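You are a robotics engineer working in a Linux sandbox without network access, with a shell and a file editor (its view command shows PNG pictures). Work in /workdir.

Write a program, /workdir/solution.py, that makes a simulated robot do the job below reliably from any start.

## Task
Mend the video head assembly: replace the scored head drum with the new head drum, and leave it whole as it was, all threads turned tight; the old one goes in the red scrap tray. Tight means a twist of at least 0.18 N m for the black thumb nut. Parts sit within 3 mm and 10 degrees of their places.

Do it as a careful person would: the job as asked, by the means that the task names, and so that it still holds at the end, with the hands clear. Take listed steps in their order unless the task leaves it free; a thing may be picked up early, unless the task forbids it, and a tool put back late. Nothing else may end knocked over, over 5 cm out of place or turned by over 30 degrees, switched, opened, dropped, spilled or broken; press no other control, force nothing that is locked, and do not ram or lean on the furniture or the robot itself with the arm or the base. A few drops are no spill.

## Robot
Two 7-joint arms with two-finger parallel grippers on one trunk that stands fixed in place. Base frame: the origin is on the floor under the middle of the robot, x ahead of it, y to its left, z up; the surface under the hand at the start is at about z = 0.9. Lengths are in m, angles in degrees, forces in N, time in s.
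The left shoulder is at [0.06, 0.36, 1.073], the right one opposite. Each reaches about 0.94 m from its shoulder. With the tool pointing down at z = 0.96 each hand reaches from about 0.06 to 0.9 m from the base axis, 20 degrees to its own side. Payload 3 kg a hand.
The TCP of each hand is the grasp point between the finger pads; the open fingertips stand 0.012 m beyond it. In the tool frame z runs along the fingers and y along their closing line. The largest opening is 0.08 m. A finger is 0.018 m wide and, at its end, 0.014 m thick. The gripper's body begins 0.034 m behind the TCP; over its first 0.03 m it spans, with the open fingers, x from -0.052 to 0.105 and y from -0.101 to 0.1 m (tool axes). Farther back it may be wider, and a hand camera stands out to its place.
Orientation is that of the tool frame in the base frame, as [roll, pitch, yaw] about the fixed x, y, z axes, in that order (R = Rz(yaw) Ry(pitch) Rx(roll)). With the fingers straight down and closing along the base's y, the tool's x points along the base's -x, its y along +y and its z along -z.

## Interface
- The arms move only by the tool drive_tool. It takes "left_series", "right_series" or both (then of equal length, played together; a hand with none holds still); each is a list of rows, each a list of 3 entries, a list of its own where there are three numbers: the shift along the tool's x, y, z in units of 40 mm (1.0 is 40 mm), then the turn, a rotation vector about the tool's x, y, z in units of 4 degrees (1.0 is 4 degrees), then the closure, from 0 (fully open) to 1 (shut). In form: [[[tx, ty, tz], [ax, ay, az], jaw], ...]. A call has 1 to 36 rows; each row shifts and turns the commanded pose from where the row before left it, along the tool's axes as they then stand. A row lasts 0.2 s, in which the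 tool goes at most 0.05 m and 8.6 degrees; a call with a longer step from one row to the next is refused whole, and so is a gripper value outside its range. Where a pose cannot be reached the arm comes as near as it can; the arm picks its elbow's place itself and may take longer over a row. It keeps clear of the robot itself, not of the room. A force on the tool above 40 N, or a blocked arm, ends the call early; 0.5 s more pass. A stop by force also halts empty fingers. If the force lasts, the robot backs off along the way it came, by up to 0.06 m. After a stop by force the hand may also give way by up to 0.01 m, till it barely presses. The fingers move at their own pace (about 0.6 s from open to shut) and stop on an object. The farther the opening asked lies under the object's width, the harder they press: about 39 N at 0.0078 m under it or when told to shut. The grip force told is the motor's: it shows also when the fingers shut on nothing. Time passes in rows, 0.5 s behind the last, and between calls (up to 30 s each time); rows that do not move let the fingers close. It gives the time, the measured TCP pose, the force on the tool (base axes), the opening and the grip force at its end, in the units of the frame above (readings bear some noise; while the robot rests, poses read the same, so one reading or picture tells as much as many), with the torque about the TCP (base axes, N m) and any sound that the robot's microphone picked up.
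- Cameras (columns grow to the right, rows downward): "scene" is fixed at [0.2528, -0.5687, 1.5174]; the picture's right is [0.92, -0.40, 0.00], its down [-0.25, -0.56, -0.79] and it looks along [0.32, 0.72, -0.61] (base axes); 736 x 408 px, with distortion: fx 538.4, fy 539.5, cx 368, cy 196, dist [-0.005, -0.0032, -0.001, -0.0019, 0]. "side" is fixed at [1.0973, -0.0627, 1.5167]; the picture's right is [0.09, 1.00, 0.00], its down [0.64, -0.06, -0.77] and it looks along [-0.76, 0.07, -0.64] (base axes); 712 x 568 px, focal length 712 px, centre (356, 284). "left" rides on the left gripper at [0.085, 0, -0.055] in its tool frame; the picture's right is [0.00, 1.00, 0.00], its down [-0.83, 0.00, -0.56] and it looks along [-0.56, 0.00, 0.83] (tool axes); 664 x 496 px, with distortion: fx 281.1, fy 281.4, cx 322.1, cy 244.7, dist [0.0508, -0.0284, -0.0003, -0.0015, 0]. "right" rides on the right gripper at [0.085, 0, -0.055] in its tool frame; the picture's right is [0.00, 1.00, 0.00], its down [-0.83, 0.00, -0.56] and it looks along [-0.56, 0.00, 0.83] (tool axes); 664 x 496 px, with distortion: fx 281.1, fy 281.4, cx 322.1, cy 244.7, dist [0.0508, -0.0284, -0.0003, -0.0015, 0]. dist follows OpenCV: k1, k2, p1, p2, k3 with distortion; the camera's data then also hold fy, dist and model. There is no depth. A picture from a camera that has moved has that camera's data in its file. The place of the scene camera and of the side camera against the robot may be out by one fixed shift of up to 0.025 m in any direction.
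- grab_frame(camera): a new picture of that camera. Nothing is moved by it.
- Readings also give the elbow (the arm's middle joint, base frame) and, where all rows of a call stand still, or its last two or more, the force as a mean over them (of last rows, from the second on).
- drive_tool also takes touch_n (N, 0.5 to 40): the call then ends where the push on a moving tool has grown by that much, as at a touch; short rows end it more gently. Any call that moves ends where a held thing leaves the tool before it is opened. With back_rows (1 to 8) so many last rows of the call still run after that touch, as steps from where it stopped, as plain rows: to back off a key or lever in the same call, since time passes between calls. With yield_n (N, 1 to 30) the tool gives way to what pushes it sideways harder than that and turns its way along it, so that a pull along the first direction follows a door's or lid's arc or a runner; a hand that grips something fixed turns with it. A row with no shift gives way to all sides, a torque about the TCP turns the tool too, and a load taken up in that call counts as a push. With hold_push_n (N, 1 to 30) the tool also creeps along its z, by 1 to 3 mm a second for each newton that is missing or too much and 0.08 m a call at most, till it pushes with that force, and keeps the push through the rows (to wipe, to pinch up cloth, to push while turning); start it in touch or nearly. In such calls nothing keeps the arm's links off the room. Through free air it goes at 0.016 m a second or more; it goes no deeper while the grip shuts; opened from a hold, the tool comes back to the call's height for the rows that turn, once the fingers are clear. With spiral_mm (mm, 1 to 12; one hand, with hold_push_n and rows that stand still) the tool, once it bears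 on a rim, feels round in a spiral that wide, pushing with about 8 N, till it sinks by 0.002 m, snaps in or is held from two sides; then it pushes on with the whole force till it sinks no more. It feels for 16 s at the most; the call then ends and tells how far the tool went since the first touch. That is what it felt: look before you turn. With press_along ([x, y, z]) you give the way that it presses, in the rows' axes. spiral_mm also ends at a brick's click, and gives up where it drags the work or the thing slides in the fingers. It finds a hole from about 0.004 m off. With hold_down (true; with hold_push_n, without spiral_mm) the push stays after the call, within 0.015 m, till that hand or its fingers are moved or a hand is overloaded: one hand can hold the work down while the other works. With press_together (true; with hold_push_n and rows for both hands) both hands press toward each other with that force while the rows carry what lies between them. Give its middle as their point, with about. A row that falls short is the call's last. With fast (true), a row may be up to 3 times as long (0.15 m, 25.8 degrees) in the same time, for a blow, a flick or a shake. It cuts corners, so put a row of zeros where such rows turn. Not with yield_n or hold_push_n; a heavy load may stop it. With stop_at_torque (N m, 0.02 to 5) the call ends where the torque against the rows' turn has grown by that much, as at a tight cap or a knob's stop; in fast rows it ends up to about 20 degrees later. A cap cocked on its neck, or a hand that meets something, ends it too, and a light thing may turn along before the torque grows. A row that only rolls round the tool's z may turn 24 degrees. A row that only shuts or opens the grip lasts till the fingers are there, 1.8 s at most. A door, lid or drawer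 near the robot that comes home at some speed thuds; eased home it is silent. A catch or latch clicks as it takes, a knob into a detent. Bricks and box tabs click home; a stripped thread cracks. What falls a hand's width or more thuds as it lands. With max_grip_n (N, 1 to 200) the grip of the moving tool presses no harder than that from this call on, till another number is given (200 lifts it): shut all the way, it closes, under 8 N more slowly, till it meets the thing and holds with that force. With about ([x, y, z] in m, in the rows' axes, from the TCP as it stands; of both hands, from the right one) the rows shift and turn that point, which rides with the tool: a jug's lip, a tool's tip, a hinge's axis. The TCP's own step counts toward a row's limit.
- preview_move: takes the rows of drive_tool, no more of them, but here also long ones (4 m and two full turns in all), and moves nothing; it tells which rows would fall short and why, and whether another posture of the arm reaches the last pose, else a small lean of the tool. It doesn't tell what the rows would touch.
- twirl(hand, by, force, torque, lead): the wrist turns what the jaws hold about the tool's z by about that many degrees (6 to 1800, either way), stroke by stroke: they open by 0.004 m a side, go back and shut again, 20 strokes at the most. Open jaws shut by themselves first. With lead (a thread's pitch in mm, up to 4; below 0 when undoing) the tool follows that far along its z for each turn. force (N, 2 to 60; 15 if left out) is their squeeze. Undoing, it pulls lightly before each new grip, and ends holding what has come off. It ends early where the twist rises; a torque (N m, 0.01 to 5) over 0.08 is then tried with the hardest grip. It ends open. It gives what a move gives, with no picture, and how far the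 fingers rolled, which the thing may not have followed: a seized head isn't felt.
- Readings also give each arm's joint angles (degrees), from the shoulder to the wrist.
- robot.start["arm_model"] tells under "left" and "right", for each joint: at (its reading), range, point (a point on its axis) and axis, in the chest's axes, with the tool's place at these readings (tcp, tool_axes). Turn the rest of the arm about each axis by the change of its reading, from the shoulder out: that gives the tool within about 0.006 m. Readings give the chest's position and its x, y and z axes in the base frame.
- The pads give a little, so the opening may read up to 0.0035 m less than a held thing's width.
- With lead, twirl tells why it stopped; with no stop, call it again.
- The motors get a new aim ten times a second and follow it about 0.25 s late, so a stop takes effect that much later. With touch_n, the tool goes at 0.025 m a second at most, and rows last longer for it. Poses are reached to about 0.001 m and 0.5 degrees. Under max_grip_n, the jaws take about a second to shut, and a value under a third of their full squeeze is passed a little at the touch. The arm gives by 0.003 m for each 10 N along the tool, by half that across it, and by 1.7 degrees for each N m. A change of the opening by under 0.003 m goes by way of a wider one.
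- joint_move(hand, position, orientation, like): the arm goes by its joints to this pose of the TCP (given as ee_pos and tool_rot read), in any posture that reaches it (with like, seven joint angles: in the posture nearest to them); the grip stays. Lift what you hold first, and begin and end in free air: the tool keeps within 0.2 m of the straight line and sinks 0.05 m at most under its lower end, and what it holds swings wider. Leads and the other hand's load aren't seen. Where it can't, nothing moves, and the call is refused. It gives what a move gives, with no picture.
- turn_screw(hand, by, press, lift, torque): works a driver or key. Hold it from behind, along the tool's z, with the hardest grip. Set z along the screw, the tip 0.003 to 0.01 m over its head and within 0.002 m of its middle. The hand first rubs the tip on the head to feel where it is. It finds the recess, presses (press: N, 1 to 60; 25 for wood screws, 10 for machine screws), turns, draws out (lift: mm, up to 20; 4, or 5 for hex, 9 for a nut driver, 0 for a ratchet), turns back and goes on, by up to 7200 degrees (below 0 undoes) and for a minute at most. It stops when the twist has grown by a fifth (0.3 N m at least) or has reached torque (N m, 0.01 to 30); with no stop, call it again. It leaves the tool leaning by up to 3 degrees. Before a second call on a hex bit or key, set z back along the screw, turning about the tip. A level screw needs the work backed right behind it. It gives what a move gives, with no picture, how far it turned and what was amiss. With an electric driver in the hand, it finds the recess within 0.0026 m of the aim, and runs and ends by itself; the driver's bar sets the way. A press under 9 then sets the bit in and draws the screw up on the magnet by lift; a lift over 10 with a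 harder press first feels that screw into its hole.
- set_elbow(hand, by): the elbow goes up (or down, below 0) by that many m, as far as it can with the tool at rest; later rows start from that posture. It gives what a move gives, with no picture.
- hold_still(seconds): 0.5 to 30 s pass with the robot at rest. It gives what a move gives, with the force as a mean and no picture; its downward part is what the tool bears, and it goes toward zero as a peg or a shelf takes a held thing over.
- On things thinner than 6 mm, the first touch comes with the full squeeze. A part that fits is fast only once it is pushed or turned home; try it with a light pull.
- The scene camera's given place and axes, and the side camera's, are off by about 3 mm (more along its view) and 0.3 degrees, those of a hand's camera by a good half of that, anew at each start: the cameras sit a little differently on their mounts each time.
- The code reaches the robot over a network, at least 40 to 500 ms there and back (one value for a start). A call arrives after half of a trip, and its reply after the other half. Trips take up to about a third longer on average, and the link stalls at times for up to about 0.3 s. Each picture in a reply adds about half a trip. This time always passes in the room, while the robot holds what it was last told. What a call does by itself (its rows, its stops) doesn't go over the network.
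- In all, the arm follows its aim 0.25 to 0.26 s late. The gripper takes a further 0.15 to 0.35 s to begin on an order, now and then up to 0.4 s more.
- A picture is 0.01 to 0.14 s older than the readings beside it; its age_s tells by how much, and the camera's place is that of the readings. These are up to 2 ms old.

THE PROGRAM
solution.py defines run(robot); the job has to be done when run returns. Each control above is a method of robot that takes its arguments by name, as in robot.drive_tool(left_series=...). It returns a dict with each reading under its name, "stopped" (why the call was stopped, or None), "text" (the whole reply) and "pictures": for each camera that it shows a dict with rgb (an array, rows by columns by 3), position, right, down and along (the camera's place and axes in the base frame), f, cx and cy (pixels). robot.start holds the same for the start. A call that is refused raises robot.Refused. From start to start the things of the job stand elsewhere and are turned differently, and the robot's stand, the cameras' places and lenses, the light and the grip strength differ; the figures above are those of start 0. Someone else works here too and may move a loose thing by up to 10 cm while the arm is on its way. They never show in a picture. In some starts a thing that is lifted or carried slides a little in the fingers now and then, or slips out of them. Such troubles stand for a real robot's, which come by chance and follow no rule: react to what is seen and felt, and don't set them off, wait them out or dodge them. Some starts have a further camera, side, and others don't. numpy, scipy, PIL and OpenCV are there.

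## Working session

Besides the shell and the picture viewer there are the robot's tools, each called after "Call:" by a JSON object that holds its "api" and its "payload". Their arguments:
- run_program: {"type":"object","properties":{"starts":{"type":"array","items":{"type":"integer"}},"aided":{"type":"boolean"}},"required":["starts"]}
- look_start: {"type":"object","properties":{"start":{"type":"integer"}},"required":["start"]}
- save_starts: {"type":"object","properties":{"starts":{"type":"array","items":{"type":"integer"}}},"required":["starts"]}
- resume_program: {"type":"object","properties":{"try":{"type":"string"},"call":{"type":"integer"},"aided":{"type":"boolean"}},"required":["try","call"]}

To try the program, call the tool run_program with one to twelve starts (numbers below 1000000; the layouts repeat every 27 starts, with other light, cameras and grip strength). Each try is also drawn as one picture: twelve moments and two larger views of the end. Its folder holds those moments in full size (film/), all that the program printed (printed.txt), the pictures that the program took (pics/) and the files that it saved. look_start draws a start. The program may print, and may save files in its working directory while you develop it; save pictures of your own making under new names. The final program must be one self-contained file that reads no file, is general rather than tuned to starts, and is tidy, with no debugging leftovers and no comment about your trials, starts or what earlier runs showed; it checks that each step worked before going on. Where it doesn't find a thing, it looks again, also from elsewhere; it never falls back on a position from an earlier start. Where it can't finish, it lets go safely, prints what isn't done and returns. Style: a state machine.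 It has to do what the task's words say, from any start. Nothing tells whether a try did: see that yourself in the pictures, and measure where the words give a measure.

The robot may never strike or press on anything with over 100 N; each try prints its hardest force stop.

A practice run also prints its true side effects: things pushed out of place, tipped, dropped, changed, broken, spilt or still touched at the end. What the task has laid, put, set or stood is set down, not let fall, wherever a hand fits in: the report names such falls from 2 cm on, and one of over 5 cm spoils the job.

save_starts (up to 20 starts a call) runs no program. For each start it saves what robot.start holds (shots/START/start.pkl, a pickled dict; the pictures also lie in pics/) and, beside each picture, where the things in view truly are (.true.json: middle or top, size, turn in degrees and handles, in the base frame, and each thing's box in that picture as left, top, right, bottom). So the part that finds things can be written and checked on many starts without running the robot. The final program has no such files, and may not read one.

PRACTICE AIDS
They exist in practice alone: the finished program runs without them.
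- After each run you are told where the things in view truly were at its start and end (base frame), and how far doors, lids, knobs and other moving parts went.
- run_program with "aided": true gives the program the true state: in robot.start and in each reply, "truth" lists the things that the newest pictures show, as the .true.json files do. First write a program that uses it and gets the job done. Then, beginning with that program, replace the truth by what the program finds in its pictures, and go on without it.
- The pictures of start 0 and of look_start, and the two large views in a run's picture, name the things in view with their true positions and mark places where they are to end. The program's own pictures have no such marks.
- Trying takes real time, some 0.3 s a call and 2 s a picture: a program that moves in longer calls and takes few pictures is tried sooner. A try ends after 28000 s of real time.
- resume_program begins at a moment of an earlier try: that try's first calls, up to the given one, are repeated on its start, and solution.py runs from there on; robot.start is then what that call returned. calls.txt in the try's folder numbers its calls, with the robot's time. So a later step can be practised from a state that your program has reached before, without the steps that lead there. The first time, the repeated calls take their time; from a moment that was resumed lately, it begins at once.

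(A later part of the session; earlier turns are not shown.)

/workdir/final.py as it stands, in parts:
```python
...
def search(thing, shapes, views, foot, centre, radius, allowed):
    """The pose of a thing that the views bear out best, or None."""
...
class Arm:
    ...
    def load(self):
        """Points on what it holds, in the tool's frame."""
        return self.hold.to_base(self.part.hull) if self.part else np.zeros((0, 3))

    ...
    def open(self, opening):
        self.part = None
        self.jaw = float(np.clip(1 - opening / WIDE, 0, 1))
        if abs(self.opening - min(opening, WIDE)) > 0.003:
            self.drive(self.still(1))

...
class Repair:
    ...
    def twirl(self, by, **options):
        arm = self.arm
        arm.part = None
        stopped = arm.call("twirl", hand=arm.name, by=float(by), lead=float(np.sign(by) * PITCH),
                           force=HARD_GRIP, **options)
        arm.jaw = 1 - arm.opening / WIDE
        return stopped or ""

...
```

```bash
cd /workdir; cut -c1-260 runs/026_start0/log.txt | sed -n 20,150p
```

```text
  GRASP left [620.7  26.4 996.5] yaw=-115 tilt=0 cost=0.66
  14 t=33.0 drive left_=1 p=[0.5958, -0.0194, 1.0471] r=[-179.7, 0.3, 54.8] F=[0.8, -0.5, 0.4] w=0.0382 
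  15 t=34.5 drive left_=4 p=[0.6228, 0.0249, 1.039] r=[179.9, 0.3, 65.1] F=[-0.4, -0.7, -0.2] w=0.0382 
  16 look left
  LOC stand 0.91/790 err=[ 0.3 -1.3  0. ] yaw=0.1 lean=0.0/0
  17 t=35.8 drive left_=1 p=[0.6207, 0.0273, 1.032] r=[179.9, -0.3, 65.0] F=[0.5, 0.2, 0.1] w=0.0382 
  18 t=38.1 drive left_=8 touch=5 p=[0.6194, 0.0262, 0.9969] r=[179.9, -0.3, 65.0] F=[0.6, -0.4, 0.3] w=0.0382 
  19 t=39.0 drive left_=1 p=[0.6214, 0.0269, 0.9959] r=[179.9, 0.2, 65.0] F=[0.8, 0.2, -0.1] w=0.0382 
  20 t=39.8 drive left_=1 p=[0.6208, 0.0261, 0.9973] r=[179.9, 0.2, 65.0] F=[-0.5, -0.2, -1.1] w=0.0382 
  21 t=40.7 drive left_=1 p=[0.6209, 0.0258, 0.9959] r=[-179.6, -0.3, 65.1] F=[0.2, 1.4, -0.2] w=0.0382 
  22 t=41.6 drive left_=1 p=[0.6199, 0.0264, 0.9969] r=[179.9, 0.2, 65.0] F=[-0.4, -0.5, -0.4] w=0.0382 
  23 t=43.2 drive left_=1 max_g=30 p=[0.6202, 0.0263, 0.997] r=[179.9, 0.2, 65.1] F=[-0.1, 0.3, -0.1] w=0.0195 
  24 t=45.1 drive left_=6 touch=15 p=[0.6207, 0.0259, 1.0181] r=[179.9, 0.2, 65.1] F=[-0.3, 0.4, -1.4] w=0.0195 heard: pop
== park brush arm
  SPOT left [ 539.9 -160.1  916.1] yaw=-145 tilt=-0 cost=1.45
  25 t=50.7 drive left_=22 p=[0.5413, -0.1603, 0.959] r=[-179.8, 0.0, 35.3] F=[-0.1, -0.1, 0.3] w=0.0195 
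  26 look left
  HOLD False brush arm believed err=[-0.8 -0.7 -1.1] yaw=0.3 lean=0.4/0 last 0.92/126 err=[ 0.9 -0.9  0.1] yaw=0.6 lean=0.4/0
  27 t=53.5 drive left_=7 touch=4 p=[0.5386, -0.1611, 0.9255] r=[179.8, -0.2, 35.3] F=[0.2, -0.3, -0.2] w=0.0195 
  28 t=55.9 drive left_=10 touch=3 p=[0.5406, -0.1597, 0.9157] r=[-179.8, 0.1, 35.3] F=[0.1, 0.0, -0.1] w=0.0195 stopped in row 8 (left hand): the force on the tool changed by as much as was asked; the commanded pose now lies on the row's line, as far along as
  29 t=57.1 drive left_=1 p=[0.5405, -0.1598, 0.9157] r=[-179.8, 0.1, 35.3] F=[-0.7, -0.4, -0.5] w=0.0318 
  30 t=58.6 drive left_=4 p=[0.541, -0.1592, 0.9614] r=[179.9, -0.2, 35.3] F=[-0.3, -0.4, 0.2] w=0.0318 
  31 look left
  LOC brush arm 0.86/151 err=[ 0.9 -0.4  0. ] yaw=0.6 lean=0.0/0
BEFORE brush arm [ 542.  -159.7  900. ]
== nudge brush arm
  NUDGE left [ 542.  -159.7  928.5] yaw=-170 tilt=0 cost=0.00
  NUDGE shift [ 10.4 -38.6   0. ]
  32 t=60.8 drive left_=1 max_g=30 p=[0.5409, -0.1592, 0.9617] r=[179.8, -0.2, 35.3] F=[0.2, 0.6, -0.1] w=0.0 
  33 t=62.5 drive left_=4 p=[0.5408, -0.1591, 0.9726] r=[179.8, 0.2, 10.0] F=[-0.8, -0.3, 0.0] w=0.0 
  34 t=66.4 drive left_=17 touch=3 p=[0.5426, -0.1592, 0.9321] r=[179.9, 0.2, 10.1] F=[-0.6, 0.8, 0.5] w=0.0 stopped in row 16 (left hand): the force on the tool changed by as much as was asked; the commanded pose now lies on the row's line, as far along as th
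  35 t=69.8 drive left_=14 hold_=4 touch=12 p=[0.5523, -0.1959, 0.9323] r=[179.9, 0.1, 10.1] F=[-0.4, 2.4, 5.3] w=0.0 
  36 t=71.1 drive left_=3 p=[0.5521, -0.1977, 0.9731] r=[-179.7, 0.2, 10.1] F=[0.3, -0.4, -0.5] w=0.0 
  !! nudge: Setback the brush arm was hemmed in
== find brush arm
  37 t=72.7 drive left_=4 p=[0.5509, -0.197, 1.0698] r=[-180.0, 0.3, 10.1] F=[-0.6, -0.6, 0.3] w=0.0 
  38 t=78.2 drive left_=23 p=[0.4236, 0.4805, 1.0891] r=[-179.8, 0.0, -180.0] F=[-0.1, 0.5, -1.1] w=0.0 
  39 t=85.3 drive right=32 p=[0.5999, -0.0204, 1.0442] r=[-179.8, -0.1, 122.0] F=[0.4, 0.3, 0.1] w=0.0803 
  40 look right
  41 t=89.0 drive right=13 p=[0.5979, -0.0216, 1.0455] r=[-179.8, 0.0, -147.7] F=[0.0, 1.2, 0.1] w=0.0803 
  42 look right
  43 t=92.5 drive right=12 p=[0.5993, -0.0211, 1.0457] r=[-179.7, 0.0, -57.8] F=[-0.2, -0.5, -0.6] w=0.0803 
  44 look right
  LOC stand 0.93/761 err=[-2.6 -1.2  0. ] yaw=0.1 lean=0.0/0
  CAL 0.94 [-1.1  1.9 -0.3] err=[-0.3 -0.7  0. ] yaw=0.1 lean=0.0/0 edge=0.488
== find brush arm
  45 t=96.0 drive right=10 p=[0.5435, -0.1597, 1.06] r=[-179.7, 0.1, -67.5] F=[0.4, 0.1, -0.2] w=0.0803 
  46 look right
  47 t=99.4 drive right=12 p=[0.5403, -0.1613, 1.0597] r=[-180.0, -0.3, -157.4] F=[-0.3, 0.4, 0.1] w=0.0803 
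  48 look right
  49 t=103.2 drive right=13 p=[0.5429, -0.1591, 1.0601] r=[-179.8, 0.0, 112.4] F=[0.6, -0.2, -0.2] w=0.0803 
  50 look right
  FALLEN 0.99/464 err=[ 0.1 -1.4 -1.3] yaw=0.2 lean=1.3/0
  TRACE True brush arm bench askew=False err=[-0.4 -1.7  0. ] yaw=-0.1 lean=0.0/0 at=[177.3  28.5  10.5]
AFTER brush arm [ 549.8 -193.3  900. ]
== take_off thumb nut
  GRASP right [598.5 -20.4 993.5] yaw=65 tilt=0 cost=1.21
  51 t=114.4 drive right=1 p=[0.5429, -0.159, 1.0601] r=[-179.8, 0.0, 112.6] F=[0.3, -0.3, 0.0] w=0.0428 
  52 t=118.9 drive right=18 p=[0.5981, -0.0184, 1.0398] r=[-179.9, -0.2, -115.2] F=[-0.5, 0.4, 0.1] w=0.0428 
  53 look right
  LOC stand 0.95/731 err=[-0.1 -0.8  0. ] yaw=0.2 lean=0.0/0
  54 t=120.3 drive right=1 p=[0.5991, -0.022, 1.0287] r=[180.0, 0.4, -114.8] F=[-0.6, -0.1, -0.4] w=0.0428 
  55 t=122.6 drive right=8 touch=5 p=[0.5975, -0.0207, 0.9919] r=[-180.0, -0.2, -114.8] F=[0.1, -0.7, -0.3] w=0.0428 
  56 t=123.5 drive right=1 p=[0.5994, -0.0215, 0.9936] r=[-180.0, -0.2, -114.8] F=[-0.2, 0.2, -0.1] w=0.0428 
  57 t=124.4 drive right=1 p=[0.5986, -0.0195, 0.9929] r=[180.0, 0.4, -114.8] F=[-0.7, -0.8, 0.3] w=0.0428 
  58 t=125.2 drive right=1 p=[0.5987, -0.0209, 0.9938] r=[180.0, -0.2, -114.8] F=[0.7, 0.0, -0.4] w=0.0428 
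  59 t=126.9 drive right=1 max_g=30 p=[0.5988, -0.0198, 0.9939] r=[180.0, -0.1, -114.8] F=[-0.3, 0.3, -0.8] w=0.0244 
  60 t=193.9 twirl by=-1080.0 lead=-1.25 force=50 p=[0.5987, -0.0196, 0.9972] r=[179.2, -0.2, 75.1] F=[-0.4, 0.9, 0.7] w=0.0385 fingers rolled: -910.0 | strokes: 6
  61 t=257.0 twirl by=-1080.0 lead=-1.25 force=50 p=[0.5985, -0.0206, 0.9997] r=[180.0, -0.3, 75.5] F=[0.3, -0.2, 0.0] w=0.0385 fingers rolled: -720.0 | strokes: 5
  62 t=329.1 twirl by=-1080.0 lead=-1.25 force=50 p=[0.5991, -0.0203, 1.0024] r=[-179.8, 0.8, -45.7] F=[0.0, -0.5, -0.3] w=0.0394 fingers rolled: -600.0 | strokes: 6
  63 t=402.0 twirl by=-1080.0 lead=-1.25 force=50 p=[0.5983, -0.0208, 1.0069] r=[180.0, -0.2, 72.5] F=[0.1, 0.9, 0.5] w=0.0394 fingers rolled: -841.0 | strokes: 7
  64 t=403.8 drive right=3 p=[0.5995, -0.0208, 1.0352] r=[180.0, -0.2, 72.5] F=[0.8, 0.0, -0.3] w=0.0367 
  !! take_off: Setback the thumb nut does not come off its thread
== take_off thumb nut
  GRASP right [598.7 -20.5 993.5] yaw=195 tilt=0 cost=1.19
  65 t=405.1 drive right=1 p=[0.5995, -0.0208, 1.0352] r=[180.0, -0.2, 72.5] F=[-0.4, -0.4, -0.4] w=0.0427 
  66 t=407.4 drive right=8 p=[0.5972, -0.0199, 1.0386] r=[-179.8, 0.0, 15.1] F=[0.0, 0.1, -0.1] w=0.0427 
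  67 look right
  LOC stand 0.85/595 err=[-0.5 -0.4  0. ] yaw=-0.1 lean=0.0/0
  68 t=408.7 drive right=1 p=[0.5978, -0.0197, 1.0288] r=[179.9, 0.2, 15.3] F=[-1.0, 0.9, 0.0] w=0.0427 
  69 t=411.0 drive right=8 touch=5 p=[0.599, -0.02, 0.9934] r=[179.9, -0.1, 15.3] F=[0.3, 0.9, 0.2] w=0.0427 
  70 t=411.8 drive right=1 p=[0.5983, -0.0212, 0.9936] r=[179.9, -0.1, 15.3] F=[-0.2, -0.3, -0.1] w=0.0427 
  71 t=412.7 drive right=1 p=[0.5977, -0.0198, 0.9935] r=[179.9, -0.1, 15.3] F=[-0.3, 0.0, 0.2] w=0.0427 
  72 t=413.6 drive right=1 p=[0.5987, -0.0195, 0.9931] r=[-179.9, 0.2, 14.9] F=[-0.5, 0.8, -0.4] w=0.0427 
  73 t=414.4 drive right=1 p=[0.5985, -0.0208, 0.993] r=[-179.9, 0.1, 14.9] F=[0.3, -1.4, -0.4] w=0.0427 
  74 t=416.1 drive right=1 max_g=30 p=[0.5982, -0.0201, 0.9934] r=[179.9, -0.4, 15.2] F=[0.1, 0.0, -0.1] w=0.0253 
  75 t=485.4 twirl by=-1080.0 lead=-1.25 force=50 p=[0.5987, -0.0211, 0.9957] r=[180.0, -0.8, 71.6] F=[0.6, -0.9, 0.1] w=0.0395 fingers rolled: -781.0 | strokes: 6
  76 t=555.3 twirl by=-1080.0 lead=-1.25 force=50 p=[0.5982, -0.0217, 0.9988] r=[-179.8, -0.8, 70.3] F=[0.1, -0.6, 0.1] w=0.0385 fingers rolled: -721.0 | strokes: 6
  77 t=624.5 twirl by=-1080.0 lead=-1.25 force=50 p=[0.5987, -0.0217, 1.0007] r=[-179.6, -0.8, 70.9] F=[-0.1, 0.3, 0.5] w=0.0385 fingers rolled: -721.0 | strokes: 6
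  78 t=693.6 twirl by=-1080.0 lead=-1.25 force=50 p=[0.5983, -0.0217, 1.003] r=[-180.0, -0.3, 75.2] F=[0.1, -0.5, 0.0] w=0.0383 fingers rolled: -721.0 | strokes: 6
  79 t=695.4 drive right=3 p=[0.6, -0.0216, 1.0356] r=[179.8, -0.4, 75.2] F=[0.3, -0.7, 0.0] w=0.0374 
  !! take_off: Setback the thumb nut does not come off its thread
== take_off thumb nut
  GRASP right [598.3 -20.2 993.5] yaw=87 tilt=0 cost=1.20
  80 t=696.5 drive right=1 p=[0.6, -0.0216, 1.0356] r=[179.8, -0.4, 75.2] F=[-0.7, 0.5, -0.5] w=0.0425 
  81 t=701.8 drive right=23 p=[0.5969, -0.02, 1.0384] r=[179.5, -0.1, -93.3] F=[0.2, 0.5, 0.4] w=0.0425 
  82 look right
  LOC stand 0.89/719 err=[ 0.4 -1.   0. ] yaw=-0.4 lean=0.0/0
  83 t=703.2 drive right=1 p=[0.5998, -0.0209, 1.0291] r=[-179.9, 0.2, -93.1] F=[-0.4, -0.2, 0.1] w=0.0425 
  84 t=705.4 drive right=8 touch=5 p=[0.5985, -0.0212, 0.9931] r=[179.9, -0.3, -93.1] F=[0.2, 0.1, 0.4] w=0.0425 
  85 t=706.3 drive right=1 p=[0.5986, -0.0214, 0.994] r=[-179.8, 0.2, -93.0] F=[0.3, -0.6, 0.9] w=0.0425 
  86 t=707.2 drive right=1 p=[0.5986, -0.0211, 0.9929] r=[-179.9, 0.2, -93.0] F=[0.2, 0.4, -0.5] w=0.0425 
  87 t=708.0 drive right=1 p=[0.5989, -0.0202, 0.9929] r=[179.9, -0.3, -93.1] F=[-1.5, 1.2, -0.1] w=0.0425 
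  88 t=708.9 drive right=1 p=[0.5988, -0.0203, 0.993] r=[180.0, -0.3, -93.0] F=[-0.1, 0.1, -0.3] w=0.0425 
  89 t=710.5 drive right=1 max_g=30 p=[0.5989, -0.0204, 0.9931] r=[-179.8, 0.2, -93.0] F=[1.8, 2.3, 0.0] w=0.0257 
  90 t=783.6 twirl by=-1080.0 lead=-1.25 force=50 p=[0.5993, -0.0226, 0.9995] r=[-179.9, -0.3, -146.4] F=[0.1, -0.3, -0.9] w=0.0246 fingers rolled: -428.0 | strokes: 8 | stopped: it has come off its thread and is still held
  91 t=784.5 drive right=1 max_g=30 p=[0.5993, -0.0226, 0.9993] r=[-179.9, -0.3, -146.4] F=[-0.6, 0.8, 0.0] w=0.0246 
  92 t=786.1 drive right=5 touch=15 p=[0.5986, -0.0213, 1.0176] r=[-179.9, -0.3, -146.4] F=[-0.3, -0.2, -1.2] w=0.0246 
== park thumb nut
  SPOT right [732.  -48.  916.1] yaw=34 tilt=-0 cost=0.87
  93 t=789.1 drive right=9 p=[0.7313, -0.0482, 0.9635] r=[179.8, 0.1, -146.3] F=[0.3, 0.7, 0.4] w=0.0246 
  94 look right
  HOLD True thumb nut believed err=[ 2.3  1.  -1.5] yaw=-156.7 lean=4.0/0 last 0.00/68 err=[-7.4 -5.3 -9.9] yaw=-157.2 lean=24.1/0
  SPOT right [730.2 -49.  913.6] yaw=34 tilt=-4 cost=0.87
  95 t=791.8 drive right=1 p=[0.7301, -0.0495, 0.9624] r=[180.0, -4.0, -146.4] F=[0.1, -0.2, -0.5] w=0.0246 
  96 t=794.3 drive right=9 touch=4 p=[0.7322, -0.0499, 0.921] r=[-179.8, -4.1, -146.3] F=[-0.3, 0.4, -0.7] w=0.0246 
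  97 t=796.4 drive right=9 touch=3 p=[0.7315, -0.0486, 0.9131] r=[-179.8, -4.1, -146.4] F=[0.9, 0.3, -1.0] w=0.0246 stopped in row 7 (right hand): the force on the tool changed by as much as was asked; the commanded pose now lies on the row's line, as far alon
  98 t=797.6 drive right=1 p=[0.7314, -0.0487, 0.9131] r=[-179.8, -4.1, -146.4] F=[-0.5, 0.6, 0.5] w=0.0373 
  99 t=799.1 drive right=4 p=[0.7308, -0.0492, 0.9569] r=[179.7, -4.3, -146.3] F=[-0.2, -0.3, -0.2] w=0.0373 
  100 look right
  LOC thumb nut 0.99/68 err=[ 0.4 -0.2  0. ] yaw=-160.4 lean=0.0/0
BEFORE thumb nut [731.4 -49.2 900. ]
== nudge thumb nut
  NUDGE right [728.5 -50.3 926.2] yaw=20 tilt=15 cost=0.71
  NUDGE shift [ 38.6 -10.4   0. ]
  101 t=801.7 drive right=1 max_g=30 p=[0.7308, -0.0489, 0.9567] r=[179.7, -4.3, -146.3] F=[0.6, -0.1, 0.3] w=0.0001 
  102 t=802.8 drive right=2 p=[0.7308, -0.0489, 0.9885] r=[-179.9, -4.1, -146.4] F=[-0.3, 0.5, -1.1] w=0.0001 
  103 t=804.3 drive right=4 p=[0.7276, -0.0512, 0.9721] r=[-180.0, 15.0, -160.3] F=[0.2, 0.7, -0.5] w=0.0001 
  104 t=808.2 drive right=17 touch=3 p=[0.7292, -0.0504, 0.9282] r=[-179.9, 14.9, -160.1] F=[0.3, 0.1, 0.4] w=0.0001 stopped in row 16 (right hand): the force on the tool changed by as much as was asked; the commanded pose now lies on the row's line, as far al
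  105 t=811.7 drive right=14 hold_=4 touch=12 press=[0.2571327931546962, 0.0016866435833651286, 0.9663746074467638] p=[0.768, -0.059, 0.928] r=[180.0, 14.8, -160.1] F=[-2.2, 0.7, 2.8] w=0.0001 
  106 t=813.0 drive right=3 p=[0.7685, -0.0619, 0.9681] r=[-179.9, 14.9, -160.1] F=[0.1, 0.8, -0.6] w=0.0001 
```

```bash
cd /workdir; grep -A12 BEFORE runs/026_start1/log.txt | cut -c1-240; grep AFTER runs/026_start1/log.txt
```

```text
BEFORE brush arm [684.2 256.4 900. ]
== nudge brush arm
  NUDGE left [684.2 256.4 928.5] yaw=-170 tilt=0 cost=0.00
  NUDGE shift [-20.   34.6   0. ]
  32 t=59.4 drive left_=1 max_g=30 p=[0.6841, 0.2558, 0.9588] r=[-179.9, 0.0, 77.2] F=[-0.4, -0.8, -0.2] w=0.0001 
  33 t=60.3 drive left_=1 p=[0.6842, 0.2561, 0.9757] r=[-179.9, 0.0, 77.2] F=[0.3, 1.1, 0.4] w=0.0001 
  34 t=62.8 drive left_=9 p=[0.6846, 0.2572, 0.9742] r=[179.8, -0.1, 9.8] F=[-1.0, 0.5, 0.1] w=0.0001 
  35 t=66.8 drive left_=17 touch=3 p=[0.6853, 0.2573, 0.9323] r=[179.8, 0.0, 10.0] F=[0.3, -0.5, 0.4] w=0.0001 stopped in row 17 (left hand): the force on the tool changed by as much as was asked; the commanded pose now lies on the row's li
  36 t=70.3 drive left_=14 hold_=4 touch=12 p=[0.664, 0.2921, 0.9321] r=[-179.9, 0.1, 10.0] F=[1.1, 0.1, 2.6] w=0.0004 
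  37 t=71.5 drive left_=3 p=[0.6624, 0.2915, 0.9731] r=[-179.8, -0.1, 10.0] F=[0.5, -0.2, 0.2] w=0.0002 
  !! nudge: Setback the brush arm was hemmed in
== find brush arm
  38 t=73.2 drive left_=1 p=[0.6624, 0.2913, 0.973] r=[-179.8, 0.0, 10.0] F=[-0.2, 0.3, -0.2] w=0.0801 
--
BEFORE thumb nut [746.8 335.1 900. ]
== nudge thumb nut
  NUDGE left [746.8 335.1 926.6] yaw=-160 tilt=0 cost=0.00
  NUDGE shift [ 0. 40.  0.]
  68 t=311.5 drive left_=1 max_g=30 p=[0.7468, 0.337, 0.9641] r=[180.0, 0.0, -106.5] F=[0.4, 1.1, 0.5] w=0.0001 
  69 t=318.6 drive left_=32 p=[0.7474, 0.3326, 0.9728] r=[-179.9, -0.1, 19.6] F=[1.1, 0.0, 0.6] w=0.0001 
  70 t=322.7 drive left_=17 touch=3 p=[0.7467, 0.3368, 0.9262] r=[-179.9, 0.0, 19.7] F=[-0.1, -0.4, 0.5] w=0.0001 stopped in row 17 (left hand): the force on the tool changed by as much as was asked; the commanded pose now lies on the row's
  71 t=326.2 drive left_=14 hold_=4 touch=12 p=[0.7472, 0.3765, 0.9262] r=[180.0, 0.0, 19.6] F=[-1.2, -0.9, 3.6] w=0.0001 
  72 t=327.6 drive left_=4 p=[0.746, 0.3763, 0.97] r=[-179.9, 0.0, 19.6] F=[-1.0, -0.6, 0.1] w=0.0001 
  !! nudge: Setback the thumb nut was hemmed in
== find thumb nut
  73 t=329.1 drive left_=1 p=[0.7461, 0.3761, 0.9702] r=[-179.9, -0.1, 19.6] F=[0.7, -0.1, -0.6] w=0.0801 
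  74 t=332.2 drive left_=12 p=[0.7478, 0.337, 1.0603] r=[179.9, 0.1, 88.1] F=[0.0, 0.5, 1.5] w=0.0801 
--
BEFORE flywheel [667.9 432.4 900. ]
== nudge flywheel
  NUDGE left [667.9 432.4 924. ] yaw=-110 tilt=0 cost=0.00
  NUDGE shift [-10.4  38.6   0. ]
  99 t=381.0 drive left_=1 max_g=30 p=[0.6685, 0.431, 0.9608] r=[179.9, 0.1, -122.6] F=[-0.2, -0.7, 0.4] w=0.0 
  100 t=381.9 drive left_=1 p=[0.6683, 0.4308, 0.9679] r=[179.9, 0.1, -122.6] F=[-1.0, 0.4, -0.4] w=0.0 
  101 t=387.1 drive left_=23 p=[0.667, 0.434, 0.9693] r=[179.8, -0.1, 69.5] F=[0.2, -0.2, 1.0] w=0.0 
  102 t=391.2 drive left_=17 touch=3 p=[0.6679, 0.4305, 0.9242] r=[179.8, 0.0, 69.7] F=[-0.1, -0.1, -0.1] w=0.0 stopped in row 17 (left hand): the force on the tool changed by as much as was asked; the commanded pose now lies on the row's l
  103 t=394.7 drive left_=14 hold_=4 touch=12 p=[0.6574, 0.4685, 0.9243] r=[179.7, 0.0, 69.8] F=[0.8, -1.4, 4.1] w=0.0 
  104 t=396.0 drive left_=3 p=[0.6566, 0.4689, 0.9667] r=[-179.8, 0.1, 69.8] F=[0.1, 0.8, -1.0] w=0.0 
  !! nudge: Setback the flywheel was hemmed in
== find flywheel
  105 t=397.4 drive left_=1 p=[0.6567, 0.4688, 0.9669] r=[-179.8, 0.1, 69.8] F=[-0.1, 0.1, 0.3] w=0.0801 
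AFTER brush arm [666.5 284.8 900. ]
AFTER thumb nut [747.7 361.9 900. ]
AFTER flywheel [657.8 468.7 900. ]
```

```bash
cd /workdir; cat > tw.py <<'EOF'
import sys,re,glob
for f in sorted(sum([glob.glob(f'runs/{r}_start*/log.txt') for r in sys.argv[1:]],[])):
    out=[];arm='?'
    for l in open(f):
        m=re.search(r'GRASP (\w+).*yaw=(-?\d+)',l)
        if m: arm=m.group(1)[0]+m.group(2)
        m=re.search(r'twirl by=(-?\d+).*p=\[.*, (\S+)\] r=.*rolled: (\S+) \| strokes: (\d+)(.*)',l)
        if m and (m.group(1)[0]=='-'): out.append(f"{arm if not out or 'off' in out[-1] else ''} {float(m.group(3)):.0f}/{m.group(4)}@{float(m.group(2))*1000-990:.1f}{' off' if 'come off' in m.group(5) else ' '+m.group(5)[:40] if m.group(5).strip() else ''}")
    print(f[5:-8],' '.join(out))
EOF
python3 tw.py 020 022 025 026
```

```text
020_start1 l-103 -910/6@6.7  -720/5@8.7  -540/4@16.1 off
020_start10 l-87 -880/6@5.4  -720/5@8.4  -720/5@14.2 off
020_start2 l-101 -890/6@7.3  -720/5@9.8  -720/5@18.6 off
020_start26 l-83 -860/6@5.9  -720/5@8.8  -720/5@14.9 off
020_start3 l-121 -910/6@6.9  -720/5@9.5  -710/5@11.3  -190/2@17.9 off
020_start4 l-94 -890/6@6.9  -720/5@8.7  -730/5@16.9 off
020_start6 r87 -850/6@5.8  -720/5@8.3  -720/5@15.0 off
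020_start7 l-88 -880/6@6.7  -710/5@8.8  -720/5@15.9 off
020_start8 l-97 -890/6@8.1  -720/5@10.6  -720/5@17.9 off
020_start9 r99 -860/6@7.5  -720/5@9.8  -720/5@18.4 off
022_start27 r95 -880/6@6.4  -720/5@9.4  -720/5@16.3 off
022_start28 l47 -760/5@6.2  -720/5@9.2  -720/5@16.6 off
022_start32 l56 -750/5@7.2  -720/5@9.8  -720/5@17.7 off
022_start38 l-91 -890/6@8.1  -720/5@10.5  -720/5@17.5 off
022_start39 
022_start40 l49 -740/5@5.3  -720/5@8.4  -720/5@16.3 off
022_start41 r93 -860/6@7.0  -710/5@9.9  -720/5@12.5  -180/2@17.3 off
022_start42 
022_start43 l-93 -880/6@6.4  -720/5@8.3  -720/5@15.5 off
022_start44 
022_start45 l-114 -910/6@6.9  -710/5@8.2  -720/5@14.6 off
022_start46 l-122 -930/6@6.8  -710/5@9.2  -530/4@15.5 off
025_start27 r95 -880/6@6.3  -720/5@8.9  -720/5@11.7  -180/2@17.7 off
025_start38 l-91 -890/6@7.2  -720/5@9.9  -720/5@16.0 off
025_start39 l-85 -890/6@6.5  -710/5@9.0  -720/5@17.6 off
025_start40 l-91 -880/6@6.3  -720/5@9.0  -720/5@16.1 off
025_start42 l52 -740/5@6.1  -730/5@8.6  -720/5@15.8 off
025_start44 r108 -840/6@6.5  -720/5@8.3  -720/5@16.3 off
025_start45 l-104 -890/6@7.7  -720/5@9.9  -720/5@16.9 off
025_start47 l-89 -880/6@6.3  -720/5@8.5  -720/5@16.0 off
025_start48 l-89 -890/6@6.0  -720/5@8.5  -720/5@15.6 off
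025_start49 l-108 -900/6@5.7  -720/5@7.9  -720/5@14.9 off
025_start50 
025_start51 r93 -850/6@5.3  -720/5@7.7  -720/5@15.4 off
026_start0 r65 -910/6@7.2  -720/5@9.7  -600/6@12.4  -841/7@16.9  -781/6@5.7  -721/6@8.8  -721/6@10.7  -721/6@13.0  -428/8@9.5 off
026_start1 l57 -740/5@6.0  -730/5@9.3  -720/5@17.3 off
```

View /workdir/runs/026_start0/film.png

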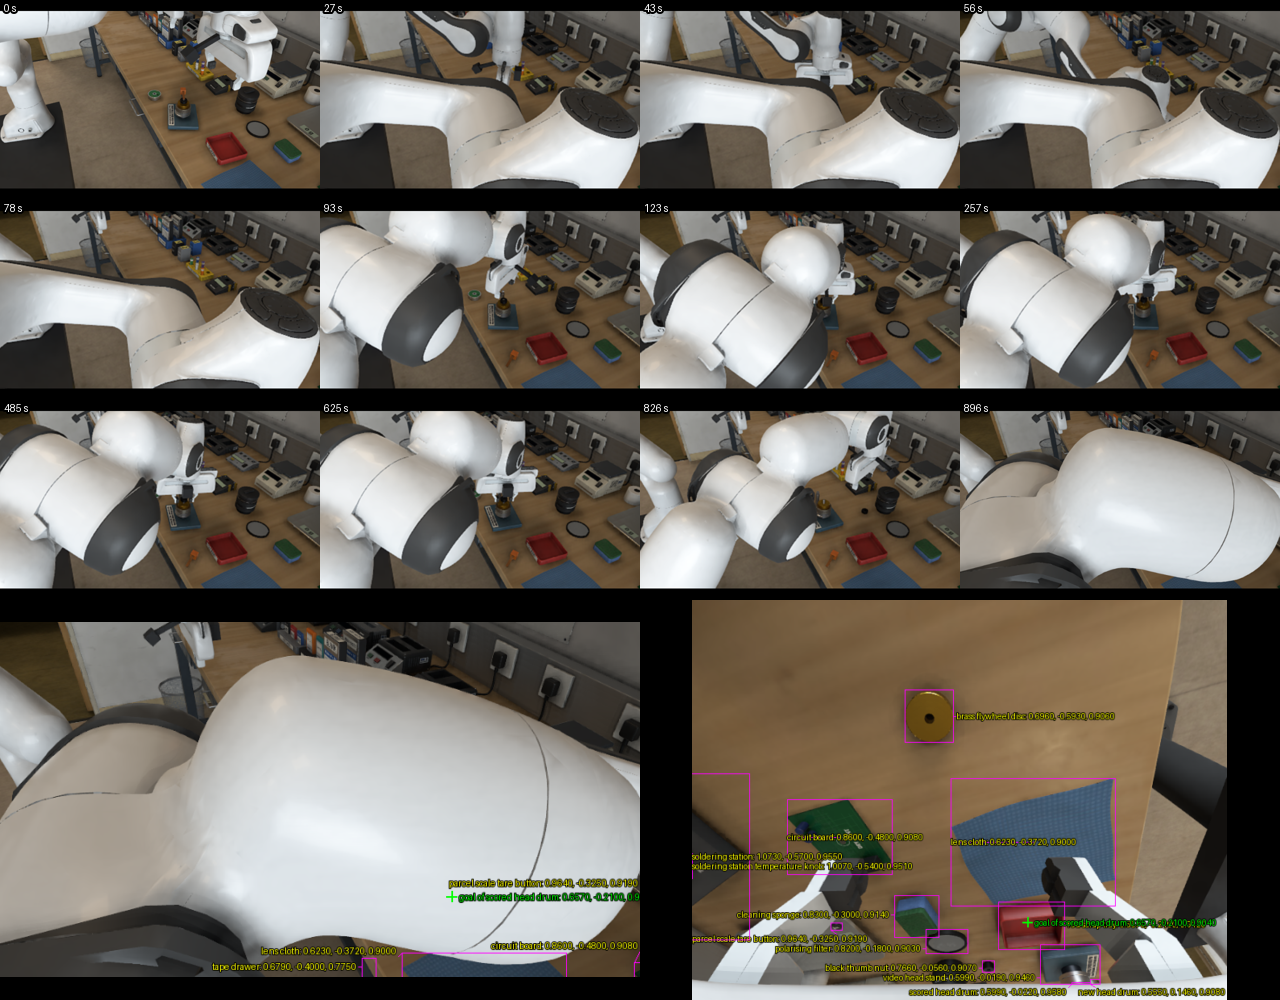

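```bash
cd /workdir; cat dev/kv.py | head -40; python3 - <<'EOF'
import pickle,glob
for f in ['053r','067r','082r','094r']:
    p,rd,truth,mount,things=pickle.load(open(f'runs/026_start0/k_{f}.pkl','rb'))
    for x in truth:
        if any(k in x['name'] for k in ('nut','stand','flywheel','scored')): print(f,{k:v for k,v in x.items() if k not in('box','size')})
EOF
grep -n -i twirl runs/026_start0/calls.txt | cut -c1-400
```

```text
import pickle,time,sys,glob,copy
exec(open('final.py').read())
np.set_printoptions(precision=1,suppress=True,linewidth=200)
src=open('dev/tv.py').read(); exec(src[src.index('def overlay'):])
KEY={'stand':'stand','scrap tray':'tray','new drum':'new','scored drum':'old','flywheel':'flywheel','thumb nut':'nut','brush arm':'brush'}
def kload(run,n):
    d=sorted(glob.glob(f'runs/{run}*'))[0]; f=glob.glob(f'{d}/k_{n:03d}?.pkl')[0]
    p,r,t,m,th=pickle.load(open(f,'rb')); p['rgb']=cv2.imdecode(p['rgb'],1); h='left' if f[-5]=='l' else 'right'
    v=View(p,m,r[h+'_gripper_width']); v.hand=h; v.r=r; v.truth=t; T=make_things()
    for k,(place,pose) in th.items():
        T[KEY[k]].place=place; T[KEY[k]].pose=pose and Pose(*pose)
    v.T=T; v.tool=Arm(None,h,r).pose
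    return v
def kall(run):
    d=sorted(glob.glob(f'runs/{run}*'))[0]
    return sorted(int(f[-8:-5]) for f in glob.glob(f'{d}/k_*.pkl'))
def raw(run,ns,f='v/a.png',k=0.6,cols=3):
    tile([cv2.putText(cv2.resize(kload(run,n).picture['rgb'][...,::-1],None,fx=k,fy=k,interpolation=cv2.INTER_AREA),str(n),(5,18),0,0.6,(0,255,255),2) for n in ns],f,cols)
TN={'stand':'video head stand','tray':'red scrap tray','new':'new head drum','old':'scored head drum','flywheel':'brass flywheel disc','nut':'black thumb nut','brush':'orange brush arm'}
CEN={'stand':[-0.003,0,0.046],'brush':[0.0235,0,0.01],'tray':[0,0,0.012],'nut':[0,0,0.007],'new':[0,0,.008],'old':[0,0,.008],'flywheel':[0,0,.006]}
def truepose(v,k):
    for x in v.truth or []:
        if x['name']==TN[k] and 'centre' in x and 'tilt' in x:
            p=Pose.upright(x['centre']-turned(x['yaw'])@CEN[k],x['yaw']); p.tilt=x['tilt']; return p
def wide(v): 
    w=View(v.picture,v.mount,v.r[v.hand+'_gripper_width']+0.014); return w
053r {'name': 'video head stand', 'centre': [0.6, -0.017, 0.946], 'yaw': -115.0, 'tilt': 0, 'foot_top_z': [0.9, 0.992]}
053r {'name': 'brass flywheel disc', 'centre': [0.599, -0.02, 0.972], 'yaw': -115.0, 'tilt': 0, 'foot_top_z': [0.966, 0.978]}
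053r {'name': 'black thumb nut', 'centre': [0.599, -0.02, 0.985], 'yaw': -115.0, 'tilt': 0, 'foot_top_z': [0.978, 0.992]}
053r {'name': 'scored head drum', 'centre': [0.599, -0.02, 0.958], 'yaw': -115.0, 'tilt': 0, 'foot_top_z': [0.95, 0.966]}
067r {'name': 'video head stand', 'centre': [0.6, -0.017, 0.946], 'yaw': -113.0, 'tilt': 0, 'foot_top_z': [0.9, 0.992]}
067r {'name': 'brass flywheel disc', 'centre': [0.598, -0.02, 0.972], 'yaw': -114.0, 'tilt': 0, 'foot_top_z': [0.966, 0.978]}
067r {'name': 'black thumb nut', 'centre': [0.598, -0.02, 0.992], 'yaw': -57.0, 'tilt': 0, 'foot_top_z': [0.985, 0.999]}
067r {'name': 'scored head drum', 'centre': [0.598, -0.02, 0.958], 'yaw': -114.0, 'tilt': 0, 'foot_top_z': [0.95, 0.966]}
082r {'name': 'video head stand', 'centre': [0.599, -0.017, 0.946], 'yaw': -99.0, 'tilt': 0, 'foot_top_z': [0.9, 0.992]}
082r {'name': 'brass flywheel disc', 'centre': [0.599, -0.02, 0.972], 'yaw': -104.0, 'tilt': 0, 'foot_top_z': [0.966, 0.978]}
082r {'name': 'black thumb nut', 'centre': [0.599, -0.02, 0.992], 'yaw': -44.0, 'tilt': 0, 'foot_top_z': [0.985, 0.999]}
082r {'name': 'scored head drum', 'centre': [0.599, -0.02, 0.958], 'yaw': -104.0, 'tilt': 0, 'foot_top_z': [0.95, 0.966]}
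094r {'name': 'video head stand', 'centre': [0.599, -0.019, 0.946], 'yaw': -92.0, 'tilt': 0, 'foot_top_z': [0.9, 0.992]}
094r {'name': 'brass flywheel disc', 'centre': [0.599, -0.022, 0.972], 'yaw': -97.0, 'tilt': 0, 'foot_top_z': [0.966, 0.978]}
094r {'name': 'black thumb nut', 'centre': [0.731, -0.048, 0.961], 'yaw': 4.0, 'tilt': 0, 'foot_top_z': [0.954, 0.968]}
094r {'name': 'scored head drum', 'centre': [0.599, -0.022, 0.958], 'yaw': -97.0, 'tilt': 0, 'foot_top_z': [0.95, 0.966]}
60:60 193.9 s twirl
61:61 257.0 s twirl
62:62 329.1 s twirl
63:63 402.0 s twirl
75:75 485.4 s twirl
76:76 555.3 s twirl
77:77 624.5 s twirl
78:78 693.6 s twirl
90:90 783.6 s twirl
```

```bash
cd /workdir; cat > solution.py <<'EOF'
import numpy as np
def show(r,tag):
    ex=[l[:300] for l in r['text'].split('\n') if l and not l.startswith(('left_','right_','time_s','chest','left joints allow','stops so far','truth'))]
    print(tag,r['time_s'],r['right_ee_pos'],r['right_tool_rot'],'F',r['right_wrist_force'],'T',r['right_ft_torque'],r['right_gripper_width'],r['right_joint angles'],ex)
def truth(robot):
    r=robot.grab_frame(camera='right')
    print('   ',[(x['name'][-5:],x['centre'],x['yaw'],x['tilt']) for x in r['truth'] if any(k in x['name'] for k in ('nut','stand'))])
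def run(robot):
    truth(robot)
    r=robot.twirl(hand='right',by=-1080.0,lead=-1.25,force=50); show(r,'tw'); truth(robot)
EOF
```

```text
(no output)
```

Call:
{"api": "resume_program", "payload": {"try": "026_start0", "call": 61, "aided": true}}

```text
start 0: the program ran to its end; ended at 301 s after 3 calls; force stops 0; side effects: vd nut is still touched; picture: runs/027_start0/film.png
truly, at the start (base frame, m): video head stand middle [0.6, -0.017, 0.946], turned -115.0 degrees; new head drum middle [0.555, 0.146, 0.908], turned -53.0 degrees; brass flywheel disc middle [0.599, -0.02, 0.972], turned -115.0 degrees; black thumb nut middle [0.599, -0.02, 0.985], turned -115.0 degrees; orange brush arm middle [0.611, 0.006, 0.991], turned -115.0 degrees; scored head drum middle [0.599, -0.02, 0.958], turned -115.0 degrees; red scrap tray top [0.657, -0.21, 0.904], turned -96.0 degrees; red scrap tray middle [0.657, -0.21, 0.912], turned -96.0 degrees; rechargeable cell middle [0.813, 0.19, 0.93], turned -90.0 degrees; rechargeable cell middle [0.813, 0.24, 0.93], turned -90.0 degrees; rechargeable cell middle [0.813, 0.29, 0.93], turned -90.0 degrees; rechargeable cell middle [0.847, 0.24, 0.93], turned -90.0 degrees; cell tester test key middle [0.817, 0.09, 0.921], slid to -0.0 (shut 0.0, open 0.002); lens cloth middle [0.623, -0.372, 0.9]; cell block middle [0.83, 0.24, 0.912], turned -90.0 degrees; rechargeable cell middle [0.847, 0.29, 0.93], turned -90.0 degrees
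truly, at the end (base frame, m): video head stand middle [0.6, -0.017, 0.946], turned -115.0 degrees; new head drum middle [0.555, 0.146, 0.908], turned -53.0 degrees; brass flywheel disc middle [0.599, -0.02, 0.972], turned -115.0 degrees; black thumb nut middle [0.599, -0.021, 0.997], turned -105.0 degrees; orange brush arm middle [0.529, -0.206, 0.91], turned -145.0 degrees; scored head drum middle [0.599, -0.02, 0.958], turned -115.0 degrees; red scrap tray top [0.657, -0.21, 0.904], turned -96.0 degrees; red scrap tray middle [0.657, -0.21, 0.912], turned -96.0 degrees; lens cap middle [0.85, -0.07, 0.984], turned 0.0 degrees; cell tester test key middle [0.817, 0.09, 0.921], slid to -0.0 (shut 0.0, open 0.002); camera lens middle [0.85, -0.07, 0.937], turned 0.0 degrees; polarising filter middle [0.82, -0.18, 0.903], turned 0.0 degrees; cell tester middle [0.85, 0.09, 0.918], turned -90.0 degrees; rechargeable cell middle [0.813, 0.19, 0.93], turned -90.0 degrees; rechargeable cell middle [0.813, 0.24, 0.93], turned -90.0 degrees; media drawer middle [0.679, 0.23, 0.775], slid to 0.0 (shut 0.0, open 0.36)
truly, parts that move: cell tester test key slides from 0 (shut) to 2 (open) mm: -0 at the start, -0 to -0 on the way, -0 at the end; tape drawer slides from 0 (shut) to 360 (open) mm: 0 at the start, 0 to 0 on the way, 0 at the end; media drawer slides from 0 (shut) to 360 (open) mm: 0 at the start, 0 to 0 on the way, 0 at the end
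    [('stand', [0.6, -0.017, 0.946], -115.0, 0), ('b nut', [0.599, -0.02, 0.991], 75.0, 0)]
tw 300.6 [0.5988, -0.0209, 1.0062] [-179.4, -0.5, 75.4] F [0.4, -0.9, -0.5] T [-0.03, 0.04, 0.02] 0.0244 [-12.4, 27.6, 51.1, 102.4, -23.3, 61.6, -208.6] ['fingers rolled: -540.0', 'strokes: 4', 'stopped: it has come off its thread and is still held']
    [('stand', [0.6, -0.017, 0.946], -115.0, 0), ('b nut', [0.599, -0.021, 0.997], -105.0, 0)]
```

```bash
cd /workdir; cat > solution.py <<'EOF'
import numpy as np
def show(r,tag):
    ex=[l[:100] for l in r['text'].split('\n') if l and not l.startswith(('left_','right_','time_s','chest','left joints allow','right joints allow','stops so far','truth'))]
    print(tag,r['time_s'],r['right_ee_pos'],r['right_tool_rot'],'F',r['right_wrist_force'],'T',r['right_ft_torque'][2],r['right_gripper_width'],r['right_joint angles'][6],ex)
    return r
def truth(robot):
    r=robot.grab_frame(camera='right')
    print('   ',[(x['name'][-5:],x['centre'],x['yaw'],x['tilt']) for x in r['truth'] if any(k in x['name'] for k in ('nut','stand'))])
def run(robot):
    show(robot.start,'start'); truth(robot)
    if robot.start['right_gripper_width']<0.03: return
    D=lambda tag,rows,**o: show(robot.drive_tool(right_series=rows,**o),tag)
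    z=robot.start['right_ee_pos'][2]
    D('down',[[[0,0,(z-1.0005)/0.04/3],[0,0,0],0.5]]*3)
    D('back',[[[0,0,0],[0,0,5],0.5]]*4)
    D('shut',[[[0,0,0],[0,0,0],1]],max_grip_n=50)
    for k in range(4): D('undo',[[[0,0,0],[0,0,-0.75],1]]+[[[0,0,0],[0,0,0],1]]*2)
    truth(robot)
    D('pull',[[[0,0,-0.05],[0,0,0],1]]*5,touch_n=8); truth(robot)
EOF
```

```text
(no output)
```

Call:
{"api": "resume_program", "payload": {"try": "026_start0", "call": 63, "aided": true}}

```text
start 0: the program ran to its end; ended at 364 s after 1 calls; force stops 0; side effects: vd nut is still touched; picture: runs/028_start0/film.png
truly, at the start (base frame, m): video head stand middle [0.6, -0.017, 0.946], turned -115.0 degrees; new head drum middle [0.555, 0.146, 0.908], turned -53.0 degrees; brass flywheel disc middle [0.599, -0.02, 0.972], turned -115.0 degrees; black thumb nut middle [0.599, -0.02, 0.985], turned -115.0 degrees; orange brush arm middle [0.611, 0.006, 0.991], turned -115.0 degrees; scored head drum middle [0.599, -0.02, 0.958], turned -115.0 degrees; red scrap tray top [0.657, -0.21, 0.904], turned -96.0 degrees; red scrap tray middle [0.657, -0.21, 0.912], turned -96.0 degrees; rechargeable cell middle [0.813, 0.19, 0.93], turned -90.0 degrees; rechargeable cell middle [0.813, 0.24, 0.93], turned -90.0 degrees; rechargeable cell middle [0.813, 0.29, 0.93], turned -90.0 degrees; rechargeable cell middle [0.847, 0.24, 0.93], turned -90.0 degrees; cell tester test key middle [0.817, 0.09, 0.921], slid to -0.0 (shut 0.0, open 0.002); lens cloth middle [0.623, -0.372, 0.9]; cell block middle [0.83, 0.24, 0.912], turned -90.0 degrees; rechargeable cell middle [0.847, 0.29, 0.93], turned -90.0 degrees
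truly, at the end (base frame, m): video head stand middle [0.6, -0.017, 0.946], turned -115.0 degrees; new head drum middle [0.555, 0.146, 0.908], turned -53.0 degrees; brass flywheel disc middle [0.599, -0.02, 0.972], turned -115.0 degrees; black thumb nut middle [0.599, -0.02, 0.998], turned 93.0 degrees; orange brush arm middle [0.529, -0.206, 0.91], turned -145.0 degrees; scored head drum middle [0.599, -0.02, 0.958], turned -115.0 degrees; red scrap tray top [0.657, -0.21, 0.904], turned -96.0 degrees; red scrap tray middle [0.657, -0.21, 0.912], turned -96.0 degrees; lens cap middle [0.85, -0.07, 0.984], turned 0.0 degrees; cell tester test key middle [0.817, 0.09, 0.921], slid to -0.0 (shut 0.0, open 0.002); camera lens middle [0.85, -0.07, 0.937], turned 0.0 degrees; polarising filter middle [0.82, -0.18, 0.903], turned 0.0 degrees; cell tester middle [0.85, 0.09, 0.918], turned -90.0 degrees; rechargeable cell middle [0.813, 0.19, 0.93], turned -90.0 degrees; rechargeable cell middle [0.813, 0.24, 0.93], turned -90.0 degrees; media drawer middle [0.679, 0.23, 0.775], slid to 0.0 (shut 0.0, open 0.36)
truly, parts that move: cell tester test key slides from 0 (shut) to 2 (open) mm: -0 at the start, -0 to -0 on the way, -0 at the end; media drawer slides from 0 (shut) to 360 (open) mm: 0 at the start, 0 to 0 on the way, 0 at the end
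start 363.2 [0.5986, -0.0198, 1.0078] [-179.8, -1.5, 70.2] F [-0.5, 0.0, -0.9] T 0.02 0.0244 -204.8 ['fingers rolled: -371.0', 'strokes: 6', 'stopped: it has come off its thread and is still held']
    [('stand', [0.6, -0.017, 0.946], -115.0, 0), ('b nut', [0.599, -0.02, 0.998], 93.0, 2)]
```

```bash
cd /workdir; cat > solution.py <<'EOF'
import numpy as np
def show(r,tag):
    ex=[l[:60] for l in r['text'].split('\n') if l and not l.startswith(('left_','right_','time_s','chest','left joints allow','right joints allow','stops so far','truth'))]
    print(tag,r['time_s'],r['right_ee_pos'],r['right_tool_rot'][2],'F',r['right_wrist_force'],'T',r['right_ft_torque'][2],r['right_gripper_width'],r['right_joint angles'][6],ex)
    return r
def truth(robot):
    r=robot.grab_frame(camera='right')
    print('   ',[(x['name'][-5:],x['centre'],x['yaw'],x['tilt']) for x in r['truth'] if any(k in x['name'] for k in ('nut','stand'))])
def run(robot):
    show(robot.start,'start'); truth(robot)
    Q=lambda rows,**o: robot.drive_tool(right_series=rows,**o)
    D=lambda tag,rows,**o: show(Q(rows,**o),tag)
    S=[[0,0,0],[0,0,0],1]
    for s in range(4):
        Q([[[0,0,0],[0,0,5],0.5]]*9)
        Q([S],max_grip_n=50)
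        for k in range(3 if s>1 else 1):
            D('undo',[[[0,0,-0.00125/18/0.04],[0,0,-5],1]]*(3 if s>1 else 9)+[S]*2,stop_at_torque=0.15)
        truth(robot)
        Q([[[0,0,0],[0,0,0],0.5]])
    Q([S],max_grip_n=50)
    D('pull',[[[0,0,-0.05],[0,0,0],1]]*3,touch_n=8); truth(robot)
EOF
```

```text
(no output)
```

Call:
{"api": "resume_program", "payload": {"try": "026_start0", "call": 61, "aided": true}}

```text
start 0: the program ran to its end; ended at 294 s after 28 calls; force stops 0; side effects: vd nut is still touched; picture: runs/029_start0/film.png
truly, at the start (base frame, m): video head stand middle [0.6, -0.017, 0.946], turned -115.0 degrees; new head drum middle [0.555, 0.146, 0.908], turned -53.0 degrees; brass flywheel disc middle [0.599, -0.02, 0.972], turned -115.0 degrees; black thumb nut middle [0.599, -0.02, 0.985], turned -115.0 degrees; orange brush arm middle [0.611, 0.006, 0.991], turned -115.0 degrees; scored head drum middle [0.599, -0.02, 0.958], turned -115.0 degrees; red scrap tray top [0.657, -0.21, 0.904], turned -96.0 degrees; red scrap tray middle [0.657, -0.21, 0.912], turned -96.0 degrees; rechargeable cell middle [0.813, 0.19, 0.93], turned -90.0 degrees; rechargeable cell middle [0.813, 0.24, 0.93], turned -90.0 degrees; rechargeable cell middle [0.813, 0.29, 0.93], turned -90.0 degrees; rechargeable cell middle [0.847, 0.24, 0.93], turned -90.0 degrees; cell tester test key middle [0.817, 0.09, 0.921], slid to -0.0 (shut 0.0, open 0.002); lens cloth middle [0.623, -0.372, 0.9]; cell block middle [0.83, 0.24, 0.912], turned -90.0 degrees; rechargeable cell middle [0.847, 0.29, 0.93], turned -90.0 degrees
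truly, at the end (base frame, m): video head stand middle [0.6, -0.017, 0.946], turned -115.0 degrees; new head drum middle [0.555, 0.146, 0.908], turned -53.0 degrees; brass flywheel disc middle [0.599, -0.02, 0.972], turned -115.0 degrees; black thumb nut middle [0.6, -0.02, 0.998], turned 76.0 degrees; orange brush arm middle [0.529, -0.206, 0.91], turned -145.0 degrees; scored head drum middle [0.599, -0.02, 0.958], turned -115.0 degrees; red scrap tray top [0.657, -0.21, 0.904], turned -96.0 degrees; red scrap tray middle [0.657, -0.21, 0.912], turned -96.0 degrees; lens cap middle [0.85, -0.07, 0.984], turned 0.0 degrees; cell tester test key middle [0.817, 0.09, 0.921], slid to -0.0 (shut 0.0, open 0.002); camera lens middle [0.85, -0.07, 0.937], turned 0.0 degrees; polarising filter middle [0.82, -0.18, 0.903], turned 0.0 degrees; cell tester middle [0.85, 0.09, 0.918], turned -90.0 degrees; rechargeable cell middle [0.813, 0.19, 0.93], turned -90.0 degrees; rechargeable cell middle [0.813, 0.24, 0.93], turned -90.0 degrees; media drawer middle [0.679, 0.23, 0.775], slid to 0.0 (shut 0.0, open 0.36)
truly, parts that move: cell tester test key slides from 0 (shut) to 2 (open) mm: -0 at the start, -0 to -0 on the way, -0 at the end; media drawer slides from 0 (shut) to 360 (open) mm: 0 at the start, 0 to 0 on the way, 0 at the end
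start 254.1 [0.5991, -0.0197, 0.9998] 75.2 F [-0.7, -1.1, 0.5] T -0.03 0.0385 -206.1 ['fingers rolled: -720.0', 'strokes: 5']
    [('stand', [0.6, -0.017, 0.946], -115.0, 0), ('b nut', [0.599, -0.02, 0.991], 75.0, 0)]
undo 261.0 [0.5988, -0.0201, 1.0007] 75.4 F [-1.7, -2.0, 0.1] T 0.02 0.0244 -206.5 []
    [('stand', [0.6, -0.017, 0.946], -115.0, 0), ('b nut', [0.599, -0.02, 0.991], -105.0, 0)]
undo 269.3 [0.5987, -0.0206, 1.0017] 75.4 F [-3.0, -4.3, 1.7] T 0.01 0.0245 -206.6 []
    [('stand', [0.6, -0.017, 0.946], -115.0, 0), ('b nut', [0.599, -0.02, 0.992], 75.0, 0)]
undo 276.6 [0.5984, -0.0197, 1.0013] -44.7 F [-1.5, -2.0, -0.2] T 0.02 0.0247 -94.3 []
undo 278.3 [0.5982, -0.0203, 1.0016] 15.3 F [-4.3, -6.4, -0.4] T 0.03 0.0247 -151.2 []
undo 280.0 [0.5988, -0.0203, 1.0032] 75.3 F [-0.6, -4.5, 0.5] T 0.01 0.0247 -207.2 []
    [('stand', [0.6, -0.017, 0.946], -115.0, 0), ('b nut', [0.599, -0.02, 0.994], -104.0, 0)]
undo 286.7 [0.5983, -0.02, 1.0027] -44.8 F [0.8, 0.2, -0.2] T -0.04 0.0248 -94.8 []
undo 288.4 [0.5988, -0.0198, 1.0027] 15.6 F [-2.8, -2.7, 0.5] T 0.0 0.0248 -151.2 []
undo 290.0 [0.5987, -0.0198, 1.003] 75.2 F [0.3, -1.7, 0.3] T -0.03 0.0248 -206.8 []
    [('stand', [0.6, -0.017, 0.946], -115.0, 0), ('b nut', [0.599, -0.02, 0.993], 76.0, 1)]
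pull 294.1 [0.5995, -0.0199, 1.0085] 75.2 F [-2.5, -1.4, -1.4] T 0.0 0.0245 -207.0 []
    [('stand', [0.6, -0.017, 0.946], -115.0, 0), ('b nut', [0.6, -0.02, 0.998], 76.0, 0)]
```

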